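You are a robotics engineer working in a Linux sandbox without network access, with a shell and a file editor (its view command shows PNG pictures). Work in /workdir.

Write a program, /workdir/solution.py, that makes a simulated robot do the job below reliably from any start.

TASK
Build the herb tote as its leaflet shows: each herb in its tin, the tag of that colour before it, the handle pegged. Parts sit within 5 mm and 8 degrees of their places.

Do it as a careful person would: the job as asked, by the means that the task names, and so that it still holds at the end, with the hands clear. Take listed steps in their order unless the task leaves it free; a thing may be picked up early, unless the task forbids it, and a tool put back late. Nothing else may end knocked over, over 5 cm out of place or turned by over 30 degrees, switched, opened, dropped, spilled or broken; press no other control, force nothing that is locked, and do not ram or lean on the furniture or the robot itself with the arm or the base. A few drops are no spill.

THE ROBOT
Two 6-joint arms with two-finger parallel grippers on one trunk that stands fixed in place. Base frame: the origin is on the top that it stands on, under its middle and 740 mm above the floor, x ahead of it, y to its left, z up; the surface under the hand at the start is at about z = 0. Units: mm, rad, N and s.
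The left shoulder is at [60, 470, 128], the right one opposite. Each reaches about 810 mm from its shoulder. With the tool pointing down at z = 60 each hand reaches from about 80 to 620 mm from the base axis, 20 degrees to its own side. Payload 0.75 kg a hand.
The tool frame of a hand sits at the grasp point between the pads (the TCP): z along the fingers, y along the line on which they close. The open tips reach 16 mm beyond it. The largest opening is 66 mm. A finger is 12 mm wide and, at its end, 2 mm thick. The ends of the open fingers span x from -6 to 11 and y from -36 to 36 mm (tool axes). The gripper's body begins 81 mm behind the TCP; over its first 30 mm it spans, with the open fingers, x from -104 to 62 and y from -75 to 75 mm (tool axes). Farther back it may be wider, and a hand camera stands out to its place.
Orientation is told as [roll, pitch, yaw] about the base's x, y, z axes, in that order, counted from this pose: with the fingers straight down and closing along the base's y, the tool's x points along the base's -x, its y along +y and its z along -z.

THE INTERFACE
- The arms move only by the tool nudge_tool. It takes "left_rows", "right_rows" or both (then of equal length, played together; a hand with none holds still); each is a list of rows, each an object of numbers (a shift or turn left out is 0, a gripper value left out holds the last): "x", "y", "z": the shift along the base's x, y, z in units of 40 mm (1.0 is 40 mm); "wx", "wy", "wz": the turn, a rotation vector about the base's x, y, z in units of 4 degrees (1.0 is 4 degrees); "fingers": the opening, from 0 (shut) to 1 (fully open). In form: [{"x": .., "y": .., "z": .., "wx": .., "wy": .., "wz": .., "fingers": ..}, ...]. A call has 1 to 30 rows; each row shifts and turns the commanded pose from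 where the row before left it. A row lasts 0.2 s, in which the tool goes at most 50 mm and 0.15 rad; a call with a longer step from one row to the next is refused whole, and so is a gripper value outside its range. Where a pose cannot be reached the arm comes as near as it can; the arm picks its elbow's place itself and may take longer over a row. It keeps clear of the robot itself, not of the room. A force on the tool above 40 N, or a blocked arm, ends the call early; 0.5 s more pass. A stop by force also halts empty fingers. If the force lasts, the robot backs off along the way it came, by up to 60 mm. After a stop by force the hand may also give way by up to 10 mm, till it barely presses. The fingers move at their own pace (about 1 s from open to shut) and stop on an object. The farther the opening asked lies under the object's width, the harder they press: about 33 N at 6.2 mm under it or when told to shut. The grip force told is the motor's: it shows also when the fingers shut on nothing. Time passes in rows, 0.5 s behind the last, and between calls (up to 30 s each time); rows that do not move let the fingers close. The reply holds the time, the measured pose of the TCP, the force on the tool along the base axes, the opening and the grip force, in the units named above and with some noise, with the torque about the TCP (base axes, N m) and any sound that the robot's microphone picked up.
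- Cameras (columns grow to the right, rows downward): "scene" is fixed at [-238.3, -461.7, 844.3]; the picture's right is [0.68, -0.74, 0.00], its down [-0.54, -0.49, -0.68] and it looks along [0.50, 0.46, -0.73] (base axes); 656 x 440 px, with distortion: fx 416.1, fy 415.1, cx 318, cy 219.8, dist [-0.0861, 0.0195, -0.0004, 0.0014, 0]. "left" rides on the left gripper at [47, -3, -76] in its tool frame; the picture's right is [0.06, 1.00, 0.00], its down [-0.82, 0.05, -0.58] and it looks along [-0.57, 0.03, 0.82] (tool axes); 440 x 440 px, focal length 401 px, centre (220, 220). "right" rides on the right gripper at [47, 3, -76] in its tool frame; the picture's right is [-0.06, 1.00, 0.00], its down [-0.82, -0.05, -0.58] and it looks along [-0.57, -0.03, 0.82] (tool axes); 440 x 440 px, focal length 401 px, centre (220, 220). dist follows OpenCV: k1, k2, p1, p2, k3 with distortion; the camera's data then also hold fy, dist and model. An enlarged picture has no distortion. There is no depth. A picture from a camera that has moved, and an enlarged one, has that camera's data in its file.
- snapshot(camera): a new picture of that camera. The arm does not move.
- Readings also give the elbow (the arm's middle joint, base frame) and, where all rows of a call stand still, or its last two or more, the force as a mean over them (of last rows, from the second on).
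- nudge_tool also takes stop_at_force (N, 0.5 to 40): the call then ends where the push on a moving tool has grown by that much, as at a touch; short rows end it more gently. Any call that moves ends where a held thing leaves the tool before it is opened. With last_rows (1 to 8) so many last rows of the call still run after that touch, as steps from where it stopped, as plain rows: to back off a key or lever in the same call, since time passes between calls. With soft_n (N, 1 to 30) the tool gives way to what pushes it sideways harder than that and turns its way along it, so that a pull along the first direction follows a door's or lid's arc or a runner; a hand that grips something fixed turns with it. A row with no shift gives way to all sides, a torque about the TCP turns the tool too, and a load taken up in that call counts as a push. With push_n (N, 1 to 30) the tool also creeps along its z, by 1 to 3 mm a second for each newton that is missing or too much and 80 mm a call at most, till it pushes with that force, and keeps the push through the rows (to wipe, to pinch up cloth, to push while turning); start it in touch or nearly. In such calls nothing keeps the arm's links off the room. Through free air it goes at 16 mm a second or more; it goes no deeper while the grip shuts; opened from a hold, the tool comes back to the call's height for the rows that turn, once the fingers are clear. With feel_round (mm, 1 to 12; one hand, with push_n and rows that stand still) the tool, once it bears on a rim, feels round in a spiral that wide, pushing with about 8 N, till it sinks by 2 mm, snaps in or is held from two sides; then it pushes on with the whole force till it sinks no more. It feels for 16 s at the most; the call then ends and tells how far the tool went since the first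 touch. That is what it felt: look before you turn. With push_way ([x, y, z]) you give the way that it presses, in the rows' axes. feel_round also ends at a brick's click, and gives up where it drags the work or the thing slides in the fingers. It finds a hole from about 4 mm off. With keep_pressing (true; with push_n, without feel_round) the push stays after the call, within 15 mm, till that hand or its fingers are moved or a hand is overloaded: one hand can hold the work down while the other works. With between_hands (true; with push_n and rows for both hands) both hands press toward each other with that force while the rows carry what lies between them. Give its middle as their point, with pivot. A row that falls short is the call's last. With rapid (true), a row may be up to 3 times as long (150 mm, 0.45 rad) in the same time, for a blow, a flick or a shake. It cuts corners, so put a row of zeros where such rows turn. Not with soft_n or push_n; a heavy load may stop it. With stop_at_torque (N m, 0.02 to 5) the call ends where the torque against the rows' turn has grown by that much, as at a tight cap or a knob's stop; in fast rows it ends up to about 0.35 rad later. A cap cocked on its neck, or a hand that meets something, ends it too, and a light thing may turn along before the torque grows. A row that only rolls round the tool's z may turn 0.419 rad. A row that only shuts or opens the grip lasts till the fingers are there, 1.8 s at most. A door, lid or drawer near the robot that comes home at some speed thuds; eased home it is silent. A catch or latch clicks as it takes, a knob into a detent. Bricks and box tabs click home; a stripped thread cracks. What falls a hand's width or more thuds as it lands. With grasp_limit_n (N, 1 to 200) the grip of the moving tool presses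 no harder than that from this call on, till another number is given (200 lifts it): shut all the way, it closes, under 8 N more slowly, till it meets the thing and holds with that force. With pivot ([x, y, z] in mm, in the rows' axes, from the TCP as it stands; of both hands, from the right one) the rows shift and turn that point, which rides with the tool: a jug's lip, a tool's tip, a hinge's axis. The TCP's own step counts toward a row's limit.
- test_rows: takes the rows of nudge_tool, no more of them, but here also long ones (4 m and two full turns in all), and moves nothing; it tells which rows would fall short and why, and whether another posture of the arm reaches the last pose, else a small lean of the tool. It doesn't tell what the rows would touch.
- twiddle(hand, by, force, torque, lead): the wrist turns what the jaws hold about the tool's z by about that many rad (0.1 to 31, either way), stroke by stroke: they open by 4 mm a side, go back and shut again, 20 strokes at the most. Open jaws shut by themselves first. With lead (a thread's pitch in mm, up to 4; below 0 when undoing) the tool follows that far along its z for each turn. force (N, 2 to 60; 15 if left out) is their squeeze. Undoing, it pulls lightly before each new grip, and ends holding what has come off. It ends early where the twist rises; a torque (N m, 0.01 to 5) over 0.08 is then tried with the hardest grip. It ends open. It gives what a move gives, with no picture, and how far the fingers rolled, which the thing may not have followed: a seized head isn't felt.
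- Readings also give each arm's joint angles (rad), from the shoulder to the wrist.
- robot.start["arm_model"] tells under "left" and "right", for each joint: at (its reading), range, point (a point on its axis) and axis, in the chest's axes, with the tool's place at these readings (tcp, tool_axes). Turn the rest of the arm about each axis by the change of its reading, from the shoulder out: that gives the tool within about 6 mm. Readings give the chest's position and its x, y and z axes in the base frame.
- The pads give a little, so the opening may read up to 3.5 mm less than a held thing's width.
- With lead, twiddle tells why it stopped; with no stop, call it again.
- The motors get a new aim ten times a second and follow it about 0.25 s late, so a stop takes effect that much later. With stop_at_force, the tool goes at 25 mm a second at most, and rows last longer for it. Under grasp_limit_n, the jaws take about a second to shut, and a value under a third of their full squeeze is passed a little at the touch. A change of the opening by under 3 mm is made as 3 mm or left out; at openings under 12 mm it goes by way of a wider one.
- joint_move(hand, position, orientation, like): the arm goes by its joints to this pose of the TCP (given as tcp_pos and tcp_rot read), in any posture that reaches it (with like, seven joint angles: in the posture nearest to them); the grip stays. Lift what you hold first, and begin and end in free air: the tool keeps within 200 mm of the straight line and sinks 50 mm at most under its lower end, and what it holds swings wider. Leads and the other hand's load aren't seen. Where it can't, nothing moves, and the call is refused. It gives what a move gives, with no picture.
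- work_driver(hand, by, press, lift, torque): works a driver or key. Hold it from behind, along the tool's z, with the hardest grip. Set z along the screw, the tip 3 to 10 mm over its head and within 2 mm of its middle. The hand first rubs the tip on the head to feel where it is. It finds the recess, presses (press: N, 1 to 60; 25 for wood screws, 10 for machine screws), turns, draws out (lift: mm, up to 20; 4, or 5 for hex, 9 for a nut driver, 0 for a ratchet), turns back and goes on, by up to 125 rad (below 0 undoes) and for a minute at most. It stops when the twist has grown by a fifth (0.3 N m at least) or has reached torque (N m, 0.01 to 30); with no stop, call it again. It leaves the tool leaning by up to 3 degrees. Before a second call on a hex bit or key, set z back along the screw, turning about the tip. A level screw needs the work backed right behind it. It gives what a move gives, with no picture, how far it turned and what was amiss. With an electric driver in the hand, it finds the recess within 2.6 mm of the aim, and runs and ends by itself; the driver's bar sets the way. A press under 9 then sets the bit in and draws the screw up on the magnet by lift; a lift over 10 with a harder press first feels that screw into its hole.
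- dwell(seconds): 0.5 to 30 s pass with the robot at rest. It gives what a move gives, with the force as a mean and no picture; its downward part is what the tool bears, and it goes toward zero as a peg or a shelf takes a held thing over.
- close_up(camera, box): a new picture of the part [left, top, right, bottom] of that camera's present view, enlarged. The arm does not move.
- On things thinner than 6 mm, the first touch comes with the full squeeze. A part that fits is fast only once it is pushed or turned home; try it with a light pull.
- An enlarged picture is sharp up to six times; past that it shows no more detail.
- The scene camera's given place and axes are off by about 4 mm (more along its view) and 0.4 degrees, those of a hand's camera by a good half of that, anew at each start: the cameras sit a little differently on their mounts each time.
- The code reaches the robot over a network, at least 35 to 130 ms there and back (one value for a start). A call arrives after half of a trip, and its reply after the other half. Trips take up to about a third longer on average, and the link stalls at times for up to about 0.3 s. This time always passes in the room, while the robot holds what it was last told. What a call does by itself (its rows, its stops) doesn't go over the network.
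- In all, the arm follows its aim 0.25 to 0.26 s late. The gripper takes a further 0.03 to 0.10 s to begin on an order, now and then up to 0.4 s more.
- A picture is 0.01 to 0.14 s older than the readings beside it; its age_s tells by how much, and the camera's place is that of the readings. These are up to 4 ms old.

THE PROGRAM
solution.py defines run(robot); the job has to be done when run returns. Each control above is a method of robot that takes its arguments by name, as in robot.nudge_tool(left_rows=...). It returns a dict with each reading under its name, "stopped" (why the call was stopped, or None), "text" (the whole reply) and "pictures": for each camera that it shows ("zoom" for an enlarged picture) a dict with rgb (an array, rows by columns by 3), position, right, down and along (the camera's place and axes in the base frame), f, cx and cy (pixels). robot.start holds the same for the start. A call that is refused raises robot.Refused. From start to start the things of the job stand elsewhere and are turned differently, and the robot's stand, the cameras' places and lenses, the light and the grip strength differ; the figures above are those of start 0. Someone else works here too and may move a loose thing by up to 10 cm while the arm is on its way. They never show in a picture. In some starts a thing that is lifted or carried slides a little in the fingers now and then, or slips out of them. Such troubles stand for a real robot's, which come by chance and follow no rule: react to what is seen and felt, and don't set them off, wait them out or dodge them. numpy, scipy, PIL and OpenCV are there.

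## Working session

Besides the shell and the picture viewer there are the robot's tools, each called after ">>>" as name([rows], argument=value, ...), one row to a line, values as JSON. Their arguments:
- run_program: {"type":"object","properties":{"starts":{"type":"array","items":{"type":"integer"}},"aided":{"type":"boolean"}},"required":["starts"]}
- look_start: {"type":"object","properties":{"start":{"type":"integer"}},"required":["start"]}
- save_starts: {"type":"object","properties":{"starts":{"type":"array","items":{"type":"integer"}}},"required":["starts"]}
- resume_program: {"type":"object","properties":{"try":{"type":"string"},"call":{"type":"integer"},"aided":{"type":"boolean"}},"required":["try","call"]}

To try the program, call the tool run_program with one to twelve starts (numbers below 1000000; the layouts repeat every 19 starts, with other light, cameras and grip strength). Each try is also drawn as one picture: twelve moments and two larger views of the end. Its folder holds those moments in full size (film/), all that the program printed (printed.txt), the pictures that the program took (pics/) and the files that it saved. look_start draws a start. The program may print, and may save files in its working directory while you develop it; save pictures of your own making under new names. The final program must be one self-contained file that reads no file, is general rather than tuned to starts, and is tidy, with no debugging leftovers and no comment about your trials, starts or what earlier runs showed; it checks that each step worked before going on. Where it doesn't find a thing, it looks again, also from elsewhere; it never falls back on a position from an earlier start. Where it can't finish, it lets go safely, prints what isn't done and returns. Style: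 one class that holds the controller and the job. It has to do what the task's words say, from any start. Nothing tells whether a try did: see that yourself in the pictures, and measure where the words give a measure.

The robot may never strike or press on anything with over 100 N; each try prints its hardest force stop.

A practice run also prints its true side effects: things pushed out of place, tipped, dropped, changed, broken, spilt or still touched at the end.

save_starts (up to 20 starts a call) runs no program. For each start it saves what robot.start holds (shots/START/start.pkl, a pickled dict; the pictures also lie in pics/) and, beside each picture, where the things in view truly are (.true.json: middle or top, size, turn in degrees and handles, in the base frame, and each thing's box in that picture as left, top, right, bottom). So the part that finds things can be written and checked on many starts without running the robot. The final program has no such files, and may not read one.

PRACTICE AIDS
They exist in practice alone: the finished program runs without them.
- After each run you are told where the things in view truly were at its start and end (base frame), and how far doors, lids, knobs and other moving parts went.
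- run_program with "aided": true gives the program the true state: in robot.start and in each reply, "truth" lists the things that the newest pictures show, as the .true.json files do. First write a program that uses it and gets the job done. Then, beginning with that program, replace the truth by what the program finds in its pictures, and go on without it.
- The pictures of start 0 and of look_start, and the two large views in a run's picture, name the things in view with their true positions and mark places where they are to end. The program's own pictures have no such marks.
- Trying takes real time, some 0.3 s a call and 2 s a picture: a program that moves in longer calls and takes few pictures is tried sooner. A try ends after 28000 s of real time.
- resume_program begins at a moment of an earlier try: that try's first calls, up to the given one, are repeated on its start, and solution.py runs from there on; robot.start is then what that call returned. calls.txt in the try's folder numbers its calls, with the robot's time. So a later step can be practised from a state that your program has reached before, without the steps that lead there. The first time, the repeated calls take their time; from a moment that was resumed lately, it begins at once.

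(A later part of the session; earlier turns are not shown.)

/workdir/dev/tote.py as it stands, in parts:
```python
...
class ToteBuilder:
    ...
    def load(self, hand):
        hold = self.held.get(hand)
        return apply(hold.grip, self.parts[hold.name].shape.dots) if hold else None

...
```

```bash
cd /workdir; cat dev/harness.py; cat dev/scripts/b.py; cat dev/lg.sh dev/dm.py
```

```text
# ==================================================================== development harness
import os, pickle, time, traceback
np.set_printoptions(precision=1, suppress=True, linewidth=250)
START = int(os.getcwd().split('start')[-1].split('_')[0]) if 'start' in os.getcwd() else -1


def fmt(v):
    if isinstance(v, (float, np.floating)): return f'{v:.2f}'
    if isinstance(v, np.ndarray): return str(v[:3, 3]) if v.shape == (4, 4) else str(v) if v.size <= 6 else f'<{v.shape}>'
    if isinstance(v, Record): return ''
    if isinstance(v, (list, tuple)): return ','.join(v) if v and all(isinstance(x, str) for x in v) else f'#{len(v)}'
    return str(v)


class Dev(ToteBuilder):
    calls, depth, shots, truth, pictures, patience = 0, 0, 0, None, True, 8

    def say(s, *a):
        with open('log.txt', 'a') as f: print(f'{s.calls:4d} {time.process_time():4.0f} ' + ' ' * s.depth, *a, file=f)

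    def call(s, name, **k):
        r = s.dropping(k)
        if r: return r
        r = super().call(name, **k); s.calls += 1; s.reply = r
        for t in r.get('truth') or (): vars(s).setdefault('seen_true', []).append(t)
        if r.get('truth'): s.truth = r['truth']
        for h in HANDS if 'left_joint angles' in r else ():
            d = np.delete(r[h + '_joint angles'], 2) - s.read[h]
            if getattr(s, 'signs', None) is None: s.signs = {}
            if np.abs(np.abs(np.delete(r[h + '_joint angles'], 2))[[0, 3, 5]] - np.abs(s.read[h])[[0, 3, 5]]).max() > 0.05: s.say('JOINTS', h, r[h + '_joint angles'], s.read[h].round(3).tolist())
        odd = [l for l in r['text'].split('\n') if l.strip() and not l.startswith(('left_', 'right_', 'chest', 'time', 'stops so far')) and 'joints allow' not in l]
        if name != 'close_up' and (r.get('stopped') or odd): s.say('!!', name, r.get('stopped'), ' | '.join(odd)[:300])
        return r

    drop_in = None

    def dropping(s, k):
        """Dev only: opens the fingers a little at a chosen row, to practise the recovery."""
        for h in s.held:
            rows = k.get(h + '_rows')
            if rows and 'x' in rows[0] and s.drop_in is not None and len(s.held) == 1:
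                if s.drop_in < len(rows):
                    rows = rows[:s.drop_in + 3]; rows[s.drop_in]['fingers'] = min(1.0, (s.width[h] + 7) / 66); s.drop_in = None
                    s.say('DROP', s.held[h].name, s.middle(s.held[h].name))
                    s.call('nudge_tool', **{h + '_rows': rows + [{}, {}]})
                    return dict(s.call('nudge_tool', **{h + '_rows': [{'fingers': 0.0}, {}]}), stopped='dropped')
                s.drop_in -= len(rows)

    def slim(s, views): return [Record(**{k: (cv2.imencode('.jpg', v, [1, 97, cv2.IMWRITE_JPEG_SAMPLING_FACTOR, cv2.IMWRITE_JPEG_SAMPLING_FACTOR_444])[1] if k == 'rgb' else v) for k, v in vars(w).items() if k in ('camera', 'rgb', 'focal', 'size', 'centre', 'given', 'told', 'width', 'tool', 'pose')}) for w in views]

    def store(s, label, *more):
        os.makedirs('dumps', exist_ok=True)
        state = {k: v for k, v in vars(s).items() if k not in ('robot', 'reply', 'lens', 'parts', 'mishaps')}
        state['parts'] = {n: Record(pose=p.pose) for n, p in s.parts.items()}
        pickle.dump((state, *more), open(f'dumps/{label}.pkl', 'wb'))

    def keep(s, label):
        pickle.dump({k: v for k, v in vars(s).items() if k not in ('robot', 'reply', 'mishaps')}, open(f'ck_{label.replace(" ", "_")}.pkl', 'wb')); s.say('CHECKPOINT', label, s.calls)

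    @classmethod
    def load_from(cls, robot, path):
        s = object.__new__(cls); vars(s).update(pickle.load(open(path, 'rb'))); s.robot = robot; s.depth = s.trouble_count = 0; s.bold = False; vars(s).setdefault("fallen", {}); vars(s).setdefault("setbacks", {h: [] for h in HANDS}); s.mishaps = (RuntimeError, ValueError, LookupError, robot.Refused)
        for n, p in s.parts.items(): p.shape = SHAPES[kind_of(n)]
        return s

    def fit(s, bodies, views, worlds=None):
        before = [b.pose for b in bodies]
        r = super().fit(bodies, views, worlds)
        if worlds is None and hasattr(s, 'stocked') and not hasattr(views[0], 'refit'):
            for v in r.views if r else (): v.refit = True
            s.shots += 1
            s.say(f'fit#{s.shots}', ''.join(v.camera[0] for v in views), ' '.join(
                f'[{b.name} s{b.support:.2f} n{b.seen} d{step_between(p @ pose(b.model.middle), b.pose @ pose(b.model.middle)) * np.repeat([1, 57.3], 3)}]' for b, p in zip(bodies, before)))
            if r and s.pictures:
                ims = []
                for k, v in enumerate(r.views):
                    sc = 440 / v.rgb.shape[0]; im = cv2.resize(v.rgb[..., ::-1], None, fx=sc, fy=sc); m = r.marks.view == k
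                    pts = np.zeros((0, 3)); 
                    for p, a in zip((s.project(v, r.marks.points[m]) + .5) * sc, r.agreement[m]): cv2.circle(im, (int(p[0]), int(p[1])), 1, (0, 255, 0) if a > .3 else (0, 0, 255), -1)
                    ims.append(im)
                os.makedirs('dbg', exist_ok=True); cv2.imwrite(f'dbg/{s.shots:03d}.jpg', np.hstack(ims), [1, 85])
        return r

    dump = ()

    def measure(s, names, views):
        if names[0] in s.dump:
            os.makedirs('dumps', exist_ok=True)
            state = {k: v for k, v in vars(s).items() if k not in ('robot', 'reply', 'lens', 'parts', 'mishaps')}
            state['parts'] = {n: Record(pose=p.pose) for n, p in s.parts.items()}
            slim = [Record(**{k: (cv2.imencode('.png', v)[1] if k == 'rgb' else v) for k, v in vars(w).items() if k in ('camera', 'rgb', 'focal', 'size', 'centre', 'given', 'told', 'width', 'tool', 'pose')}) for w in views]
            pickle.dump((state, names, slim), open(f'dumps/{s.shots + 1:03d}.pkl', 'wb'))
        return super().measure(names, views)

    def find(s, name, views, centre=None, radius=0, anyhow=False):
        if anyhow and (name not in TAGS or radius != 20) or name == 'peg 2' and not hasattr(s, 'stocked'):
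            s.store(f'find{s.calls}_{name.replace(" ", "_")}', name, s.slim(views), centre)
        r = super().find(name, views, centre, radius, anyhow)
        s.say('find', name, r, *([s.middle(name), 'up', s.where(name)[2, :3]] if r else [])); return r

    def lose(s, name): s.say('LOST', name, s.middle(name)); super().lose(name)

    def set_fingers(s, hand, opening, squeeze=200):
        c = s.calls; super().set_fingers(hand, opening, squeeze)
        if s.calls > c and opening < 66: s.say('fingers', hand, round(float(opening), 1), '->', s.width[hand], s.reply[hand + '_finger_force'])

    def advance(s, hand, goal, way):
        r = super().advance(hand, goal, way)
        s.say(f'advance short {r:.1f} err', step_between(goal, s.tool(hand)) * np.repeat([1, 57.3], 3), 'F', np.array(s.reply.get(hand + '_contact_force', 0)), 'w', s.width[hand]); return r

    def peck(s, hand, tool, spots, back, within):
        super().peck(hand, tool, spots, back, within)
        s.say('peck', *(apply(s.tool(hand), spots) - apply(tool, spots)), 'F', np.array(s.reply[hand + '_contact_force']))

    def attempt(s, action, name):
        def watched(name):
            try: action(name)
            except (ValueError, LookupError, s.robot.Refused): s.say('BUG', traceback.format_exc()); print('BUG'); raise
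        ok = super().attempt(watched, name)
        if not ok:
            s.say('TROUBLE', name, s.troubles[name]); s.trouble_count = getattr(s, 'trouble_count', 0) + 1
            if s.trouble_count < 7: print(s.calls, name, s.troubles[name])
            if s.trouble_count >= s.patience: raise SystemError('patience')
        elif action == s.install: s.keep(name)
        return ok

    def colour_shares(s, name, views):
        r = super().colour_shares(name, views); s.say('shares', name, r if r is None else f'{r[0]:.2f} {r.max():.2f} {r.mean():.2f}'); return r

    def plan(s, name, goal):
        c = super().plan(name, goal)
        s.say('plan', name, f'give {int(s.bold)}', (round(float(c.cost), 1), [f"{h} w{g.width:.0f} k{getattr(g, 'skew', 0)} at{apply(g.tool, np.array([2.5, 0, 11])).round()} z{g.tool[:3, 2]}" for h, g in c.steps])); return c

    def travel(s, hand, q):
        ok = super().travel(hand, q)
        if not ok: s.say('travel failed', hand, np.round(q, 2).tolist(), 'clear', s.clearance(hand, np.array([s.joints(hand), q]), s.obstacles(hand), hand_balls(s.width[hand], s.load(hand))))
        return ok


def traced(name, short=False):
    def method(s, *a, **k):
        if not short: s.say('>', name, *map(fmt, a))
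        s.depth += 1
        try: r = getattr(super(Dev, s), name)(*a, **k)
        finally: s.depth -= 1
        if short: s.say(name, *map(fmt, a[:1]), '=', fmt(r) if not isinstance(r, tuple) else ' '.join(map(fmt, r)))
        elif r is not None and not isinstance(r, Record): s.say('<', name, fmt(r))
        return r
    setattr(Dev, name, method)


for name_ in ('locate', 'pick', 'hand_over', 'put', 'insert', 'thread', 'let_go', 'is_home', 'set_down', 'even_out', 'shuffle', 'pair_up', 'stopover'): traced(name_)
for name_ in ('settle', 'misfit', 'line_up'): traced(name_, True)


def begin(robot, args):
    if args and args[0].endswith('.pkl'): return Dev.load_from(robot, '/workdir/runs/' + args[0])
    s = Dev(robot); s.take_stock(); s.stocked = True; s.keep('stock'); return s


def attempt(s, f, *a):
    try: f(*a); return True
    except RuntimeError as e: s.say('TROUBLE', e); print(*a, e)
    except Exception: s.say(traceback.format_exc()); print(traceback.format_exc()[-500:])


def run(robot):
    args = ARGS
    try:
        s = begin(robot, args)
        for names in STEPS:
            if not s.do_step(names) or names[0] in args: break
        else: s.say('FINAL'); s.do_step([name for name in TAGS + PEGS if not s.stays(name)])
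        for hand in HANDS: s.rest(hand)
        print('left:', [n for n in PLACES if n not in s.built][:3], s.calls)
    except SystemError: print('gave up', s.calls)
    except Exception: print(traceback.format_exc()[-500:])
#!/bin/bash
# lg.sh RUN FROM TO : log lines between call numbers, without noise
awk -v a=$2 -v b=$3 '$1>=a && $1<=b' /workdir/runs/$1/log.txt | grep -v -E "${4:-settle|shares}" | sed -E 's/^ *([0-9]+) +[0-9]+ +/\1 /; s/ +/ /g; s/\[ /[/g; s/ \]/]/g; s/-0\. /0 /g; s/\. / /g; s/ \[floor[^]]*\]\]//' | cut -c1-${W:-170}
import sys, cv2, numpy as np
# dm.py RUN out N N N ... : stack dbg pictures
run, out, *ns = sys.argv[1:]
ims = [cv2.imread(f'/workdir/runs/{run}/dbg/{int(n):03d}.jpg') for n in ns]
w = max(i.shape[1] for i in ims)
ims = [np.pad(i, ((0, 0), (0, w - i.shape[1]), (0, 0))) for i in ims]
im = np.vstack(ims); s = min(1, 2000 / w)
cv2.imwrite(f'/workdir/view/{out}.png', cv2.resize(im, None, fx=s, fy=s, interpolation=cv2.INTER_AREA))
```

```bash
cd /workdir; grep -n -E "CHECKPOINT|TROUBLE" runs/028_start28/log.txt | tail -22; W=210 dev/lg.sh 028_start28 1560 1790 'settle|shares|peck' | head -110
```

```text
165: 389   55  CHECKPOINT blue tin 389
198: 438   58  CHECKPOINT pink tin 438
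232: 487   61  CHECKPOINT yellow tin 487
265: 549   65  CHECKPOINT white tin 549
298: 601   67  TROUBLE basil it sat badly in the fingers
314: 633   68  TROUBLE basil it sat badly in the fingers
355: 714   76  CHECKPOINT sage 714
391: 783   79  CHECKPOINT chives 783
427: 855   83  CHECKPOINT parsley 855
463: 911   85  CHECKPOINT basil 911
504:1002   98  TROUBLE slat 1 it did not come to rest in its place
543:1080  110  CHECKPOINT slat 2 1080
586:1166  129  CHECKPOINT slat 1 1166
650:1291  135  CHECKPOINT blue tag 1291
715:1438  143  CHECKPOINT pink tag 1438
781:1585  151  CHECKPOINT yellow tag 1585
836:1693  157  CHECKPOINT white tag 1693
979:1976  196  TROUBLE handle it would not go in
1013:2044  205  TROUBLE handle its place was lost from sight
1050:2124  215  TROUBLE handle the fingers missed it
1064:2153  217  TROUBLE handle the fingers missed it
1103:2224  228  TROUBLE handle it was lost from sight
1562 fit#176 slr [yellow tag s0.69 n152 d[-0.1 -0.1 0.2 -0.1 0.1 -0.]] [slat 2 s0.81 n125 d[0 0 0 0 -0.1 0.]]
1562 < insert True
1562 > let_go left
1564 fingers left 60.0 -> 59.8 0.1
1565 > is_home yellow tag
1585 fit#177 slrlllrrr [yellow tag s0.73 n809 d[0.5 1.6 0.7 0 0.7 -0.1]] [slat 2 s0.76 n577 d[0.3 0 -0.1 0.1 0 0.]]
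1585 misfit yellow tag = 1.86 0.01
1585 < is_home True
1585 CHECKPOINT yellow tag 1585
1585 > locate white tag
1597 find white tag True [604.5 498.8 7.7] up [0 -0.7 -0.7]
1597 misfit white tag = 571.63 2.30
1597 plan white tag give 0 (7.6, ['left w44 k0.0 at[0 -2 -12.] z[0 0.3 0.9]', 'right w44 k0 at[0 -2 12.] z[0 0.8 -0.6]'])
1597 > pick white tag left 
1598 fingers left 60.0 -> 59.8 0.1
1604 fit#178 l [white tag s0.83 n105 d[0.1 0 0.1 0 -0.9 0.]]
1607 fit#179 l [white tag s0.78 n130 d[-0.2 0.4 0.6 -0.4 -1.6 -0.1]]
1614 advance short -2.0 err [0.7 -1.1 -1.7 0.1 0.1 -0.1] F [-6.5 -1.1 1.2] w 59.8
1616 fingers left 0.0 -> 42.9 33.1
1617 > hand_over white tag right [340.7 55.7 272.]
1624 fit#180 slr [white tag s0.75 n265 d[0.9 0.2 0.6 2.7 0.2 0.]]
1625 fingers right 60.0 -> 59.8 0.0
1628 fit#181 r [white tag s0.71 n68 d[-0.3 0.6 0.1 4.4 -0.1 -0.3]]
1631 fit#182 r [white tag s0.73 n71 d[-0.3 -0.3 -0.7 -1.9 0.4 0.2]]
1638 advance short 1.0 err [-0.3 -0.9 0.5 0 0.1 -0.] F [-2.7 -4.9 -1.4] w 59.8
1640 fingers right 0.0 -> 42.9 32.9
1640 > let_go left
1642 fingers left 60.0 -> 59.8 0.0
1643 > put white tag right
1652 fit#183 srl [white tag s0.62 n276 d[0.6 -0.7 -2.3 0.4 -1.9 0.5]] [slat 2 s0.72 n109 d[0.1 0.5 -0.3 0 0 -0.]]
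1652 line_up white tag = 2.62
1652 > insert white tag right 0.40
1663 fit#184 slrlll [white tag s0.52 n606 d[-1.3 0 -0.3 0 1.3 -0.3]] [slat 2 s0.69 n258 d[-0.2 0.1 0.1 0 0 0.]]
1663 fit#185 slrlll [white tag s0.59 n616 d[0.5 0.3 0.5 0.1 0.1 0.3]] [slat 2 s0.65 n265 d[-0.5 -0.3 0.1 0 0 -0.]]
1663 line_up white tag = 0.79
1670 advance short -2.4 err [-0.1 0.1 -2.4 -0.4 -0.1 0.2] F [0.4 -1.9 1.4] w 42.9
1673 fit#186 slr [white tag s0.70 n245 d[0.6 -0.8 -1.7 -0.4 0.7 -0.2]] [slat 2 s0.72 n121 d[-0.1 0.1 0.4 0 0 0.]]
1676 advance short -5.4 err [0.1 0.5 -5.4 -0.8 0.2 -0.2] F [1.2 -9.4 -1.4] w 42.9
1679 fit#187 slr [white tag s0.71 n231 d[0.1 -0.1 -0.3 0.1 0.5 0.]] [slat 2 s0.73 n138 d[0.2 0 -0.1 0 -0.2 -0.]]
1679 advance short -2.3 err [-0.1 -0.1 -2.3 -0.7 0.9 -0.1] F 0 w 42.9
1682 fit#188 slr [white tag s0.69 n236 d[-0.1 -0.1 0.1 0.2 -0.1 0.2]] [slat 2 s0.73 n137 d[0 0 0 0 -0.1 -0.]]
1682 < insert True
1682 > let_go right
1684 fingers right 60.0 -> 59.8 0.1
1685 > is_home white tag
1693 fit#189 slrll [white tag s0.72 n379 d[-0.5 -0.8 0.5 -0.1 -2 -0.]] [slat 2 s0.72 n215 d[-0.1 0.1 -0.4 0.1 0.1 0.1]]
1693 misfit white tag = 1.48 0.04
1693 < is_home True
1693 CHECKPOINT white tag 1693
1693 > locate handle
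1700 fit#190 srll [handle s0.49 n731 d[-0.1 -0.8 0 -0.2 0.4 0.]]
1700 misfit handle = 327.02 0.03
1700 plan handle give 0 (11.4, ['left w18 k0.2 at[0 0 0.] z[0 0 -1.]'])
1700 > pick handle left 
1701 fingers left 26.0 -> 25.8 0.1
1707 fit#191 l [handle s0.55 n149 d[0 2 0.6 0.1 0.1 -0.]]
1709 fit#192 l [handle s0.60 n112 d[1 0.3 -0.2 0 -0.2 -0.]]
1713 advance short 1.3 err [-0.2 -0.5 1.3 -0.2 -0.1 0.2] F [0.4 -0.1 2.1] w 25.8
1717 fingers left 0.0 -> 13.0 33.5
1718 > put handle left
1725 fit#193 slr [handle s0.46 n219 d[-0.4 2.4 -0.9 -1.1 -0.4 -0.6]] [board 1 s0.66 n226 d[0.5 0.5 0 -0.3 0.4 0.]] [board 2 s0.00 n0 d[0 0 0 0 0 0.]]
1725 fit#194 slr [handle s0.49 n194 d[-0.3 0.1 -0.9 0.6 -0.1 -0.3]] [board 1 s0.66 n225 d[0 0.4 0 -0.2 0 -0.]] [board 2 s0.00 n0 d[0 0 0 0 0 0.]]
1725 line_up handle = 3.80
1725 > thread handle left 0.40
1738 fit#195 slrrr [handle s0.44 n397 d[1.1 -2.7 -1 0.7 1.1 -0.2]] [board 1 s0.58 n429 d[0 -0.5 -0.2 0.3 0.1 0.1]] [board 2 s0.00 n0 d[0 0 0 0 0 0.]]
1738 fit#196 slrrr [handle s0.51 n417 d[0.4 -1.4 0.6 0 0 -0.2]] [board 1 s0.58 n428 d[-0.1 0.1 0 0 -0.1 0.]] [board 2 s0.00 n0 d[0 0 0 0 0 0.]]
1738 line_up handle = 8.24
1747 fit#197 slrr [handle s0.46 n330 d[-1.1 3.2 -0.7 -0.1 0.3 0.3]] [board 1 s0.62 n320 d[0.4 0.8 -0.4 -0.1 -0.1 -0.]] [board 2 s0.00 n0 d[0 0 0 0 0 0.]]
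1747 fit#198 slrr [handle s0.48 n351 d[0.2 -1.3 -0.2 0.1 0.1 -0.1]] [board 1 s0.60 n322 d[-0.2 0.3 -0.1 0 -0.1 -0.]] [board 2 s0.00 n0 d[0 0 0 0 0 0.]]
1747 line_up handle = 3.61
1753 fit#199 slr [handle s0.51 n234 d[-0.3 -1.1 0 0.2 0.5 -0.4]] [board 1 s0.66 n235 d[0.3 0.6 -0.1 0 0 -0.]] [board 2 s0.00 n0 d[0 0 0 0 0 0.]]
1753 line_up handle = 1.29
1766 advance short 0.6 err [0.2 -0.5 1.2 -0.4 0 0.1] F [2.8 -6.2 2.2] w 13.0
1769 fit#200 slr [handle s0.51 n184 d[0 0.8 1.1 -0.2 0.6 0.]] [board 1 s0.69 n207 d[0.3 3.7 -0.2 -2 0.1 0.1]] [board 2 s0.00 n0 d[0 0 0 0 0 0.]]
1769 fit#201 slr [handle s0.52 n182 d[0.5 -0.9 0.9 1.1 0 -0.2]] [board 1 s0.68 n209 d[0 0.1 -0.2 -0.1 0 0.]] [board 2 s0.00 n0 d[0 0 0 0 0 0.]]
1769 line_up handle = 2.73
1769 < thread False
1769 > thread handle left 0.60
1779 fit#202 slrrr [handle s0.53 n443 d[-0.2 0.8 2.8 -1.3 -0.8 -0.1]] [board 1 s0.61 n381 d[0.2 -1.5 0.1 0.8 0.1 -0.]] [board 2 s0.00 n0 d[0 0 0 0 0 0.]]
1779 fit#203 slrrr [handle s0.51 n426 d[-0.1 -0.1 0 0.1 -0.1 0.]] [board 1 s0.61 n382 d[0.2 0.3 0.1 -0.1 0.1 0.]] [board 2 s0.00 n0 d[0 0 0 0 0 0.]]
1779 line_up handle = 4.81
1790 fit#204 slrrr [handle s0.56 n429 d[0 -3.5 0.5 0 -0.5 0.6]] [board 1 s0.57 n400 d[0.1 -0.5 -0.3 0.6 -0.1 -0.1]] [board 2 s0.00 n0 d[0 0 0 0 0 0.]]
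1790 fit#205 slrrr [handle s0.55 n406 d[0 0 -0.1 -0.1 -0.2 0.1]] [board 1 s0.58 n400 d[0 -0.4 0.1 0.2 0 0.]] [board 2 s0.00 n0 d[0 0 0 0 0 0.]]
1790 line_up handle = 5.58
```

```bash
cd /workdir; grep -n -i "handle" runs/028_start28/log.txt | head -8; ls runs/028_start28; ls shots | head -30; python3 - <<'E'
import json,glob
for n in range(19):
    for f in sorted(glob.glob(f'/workdir/shots/{n}/pics/*scene*.true.json')):
        d=json.load(open(f))
        for t in (d if isinstance(d,list) else d.get('things',[])):
            if 'handle' in t.get('name',''): print(n,t)
E
python3 dev/dm.py 028_start28 a 190 192 195
```

```text
7: 130   20  find handle True [524.  153.5   8.7] up [-0.  0.  1.]
837:1693  157  > locate handle
838:1700  157   fit#190 srll [handle s0.49 n731 d[-0.1 -0.8 -0.  -0.2  0.4  0. ]]
839:1700  158  misfit handle = 327.02 0.03
840:1700  159  plan handle give 0 (11.4, ['left w18 k0.2 at[0. 0. 0.] z[ 0.  0. -1.]'])
841:1700  159  > pick handle left 
844:1707  159   fit#191 l [handle s0.55 n149 d[ 0.   2.   0.6  0.1  0.1 -0. ]]
846:1709  159   fit#192 l [handle s0.60 n112 d[ 1.   0.3 -0.2  0.  -0.2 -0. ]]
calls.txt
ck_basil.pkl
ck_blue_tag.pkl
ck_blue_tin.pkl
ck_board_1.pkl
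ck_board_2.pkl
ck_chives.pkl
ck_holder.pkl
ck_parsley.pkl
ck_pink_tag.pkl
ck_pink_tin.pkl
ck_sage.pkl
ck_slat_1.pkl
ck_slat_2.pkl
ck_stock.pkl
ck_white_tag.pkl
ck_white_tin.pkl
ck_yellow_tag.pkl
ck_yellow_tin.pkl
dbg
dumps
film
film.png
log.txt
pics
printed.txt
solution.py
0
1
10
11
12
13
14
15
16
17
18
2
3
4
5
6
7
8
9
0 {'name': 'tote handle', 'centre': [452.0, 3.0, 26.0], 'size': [368.0, 18.0, 14.0], 'yaw': -92.0, 'tilt': 0, 'foot_top_z': [19.0, 33.0], 'box': [314, 169, 405, 228]}
1 {'name': 'tote handle', 'centre': [447.0, 42.0, 26.0], 'size': [368.0, 18.0, 14.0], 'yaw': -95.0, 'tilt': 0, 'foot_top_z': [19.0, 33.0], 'box': [267, 183, 333, 221]}
2 {'name': 'tote handle', 'centre': [477.0, -16.0, 26.0], 'size': [368.0, 18.0, 14.0], 'yaw': -88.0, 'tilt': 0, 'foot_top_z': [19.0, 33.0], 'box': [287, 166, 343, 230]}
3 {'name': 'tote handle', 'centre': [484.0, 1.0, 26.0], 'size': [368.0, 18.0, 14.0], 'yaw': -92.0, 'tilt': 0, 'foot_top_z': [19.0, 33.0], 'box': [301, 199, 378, 256]}
4 {'name': 'tote handle', 'centre': [471.0, 21.0, 26.0], 'size': [368.0, 18.0, 14.0], 'yaw': 87.0, 'tilt': 0, 'foot_top_z': [19.0, 33.0], 'box': [257, 174, 336, 231]}
5 {'name': 'tote handle', 'centre': [483.0, 97.0, 26.0], 'size': [368.0, 18.0, 14.0], 'yaw': -94.0, 'tilt': 0, 'foot_top_z': [19.0, 33.0], 'box': [314, 182, 426, 260]}
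6 {'name': 'tote handle', 'centre': [470.0, 3.0, 26.0], 'size': [368.0, 18.0, 14.0], 'yaw': -89.0, 'tilt': 0, 'foot_top_z': [19.0, 33.0], 'box': [265, 188, 342, 236]}
7 {'name': 'tote handle', 'centre': [484.0, -6.0, 26.0], 'size': [368.0, 18.0, 14.0], 'yaw': -90.0, 'tilt': 0, 'foot_top_z': [19.0, 33.0], 'box': [268, 163, 362, 238]}
8 {'name': 'tote handle', 'centre': [444.0, -2.0, 26.0], 'size': [368.0, 18.0, 14.0], 'yaw': -88.0, 'tilt': 0, 'foot_top_z': [19.0, 33.0], 'box': [290, 169, 344, 215]}
9 {'name': 'tote handle', 'centre': [520.0, 154.0, 9.0], 'size': [368.0, 18.0, 14.0], 'yaw': -89.0, 'tilt': 90, 'foot_top_z': [0.0, 18.0], 'box': [219, 129, 321, 206]}
10 {'name': 'tote handle', 'centre': [489.0, -10.0, 26.0], 'size': [368.0, 18.0, 14.0], 'yaw': -86.0, 'tilt': 0, 'foot_top_z': [19.0, 33.0], 'box': [246, 191, 351, 245]}
11 {'name': 'tote handle', 'centre': [477.0, 72.0, 26.0], 'size': [368.0, 18.0, 14.0], 'yaw': -90.0, 'tilt': 0, 'foot_top_z': [19.0, 33.0], 'box': [330, 197, 377, 257]}
12 {'name': 'tote handle', 'centre': [470.0, -10.0, 26.0], 'size': [368.0, 18.0, 14.0], 'yaw': -89.0, 'tilt': 0, 'foot_top_z': [19.0, 33.0], 'box': [346, 191, 430, 271]}
13 {'name': 'tote handle', 'centre': [482.0, 21.0, 26.0], 'size': [368.0, 18.0, 14.0], 'yaw': -90.0, 'tilt': 0, 'foot_top_z': [19.0, 33.0], 'box': [234, 130, 343, 215]}
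14 {'name': 'tote handle', 'centre': [486.0, 82.0, 26.0], 'size': [368.0, 18.0, 14.0], 'yaw': -98.0, 'tilt': 0, 'foot_top_z': [19.0, 33.0], 'box': [257, 128, 283, 154]}
15 {'name': 'tote handle', 'centre': [455.0, -36.0, 26.0], 'size': [368.0, 18.0, 14.0], 'yaw': -88.0, 'tilt': 0, 'foot_top_z': [19.0, 33.0], 'box': [352, 183, 424, 275]}
16 {'name': 'tote handle', 'centre': [479.0, 200.0, 26.0], 'size': [368.0, 18.0, 14.0], 'yaw': -90.0, 'tilt': 0, 'foot_top_z': [19.0, 33.0], 'box': [268, 182, 385, 255]}
17 {'name': 'tote handle', 'centre': [484.0, -8.0, 26.0], 'size': [368.0, 18.0, 14.0], 'yaw': -90.0, 'tilt': 0, 'foot_top_z': [19.0, 33.0], 'box': [328, 209, 382, 268]}
18 {'name': 'tote handle', 'centre': [475.0, -15.0, 26.0], 'size': [368.0, 18.0, 14.0], 'yaw': -88.0, 'tilt': 0, 'foot_top_z': [19.0, 33.0], 'box': [354, 206, 404, 259]}
```

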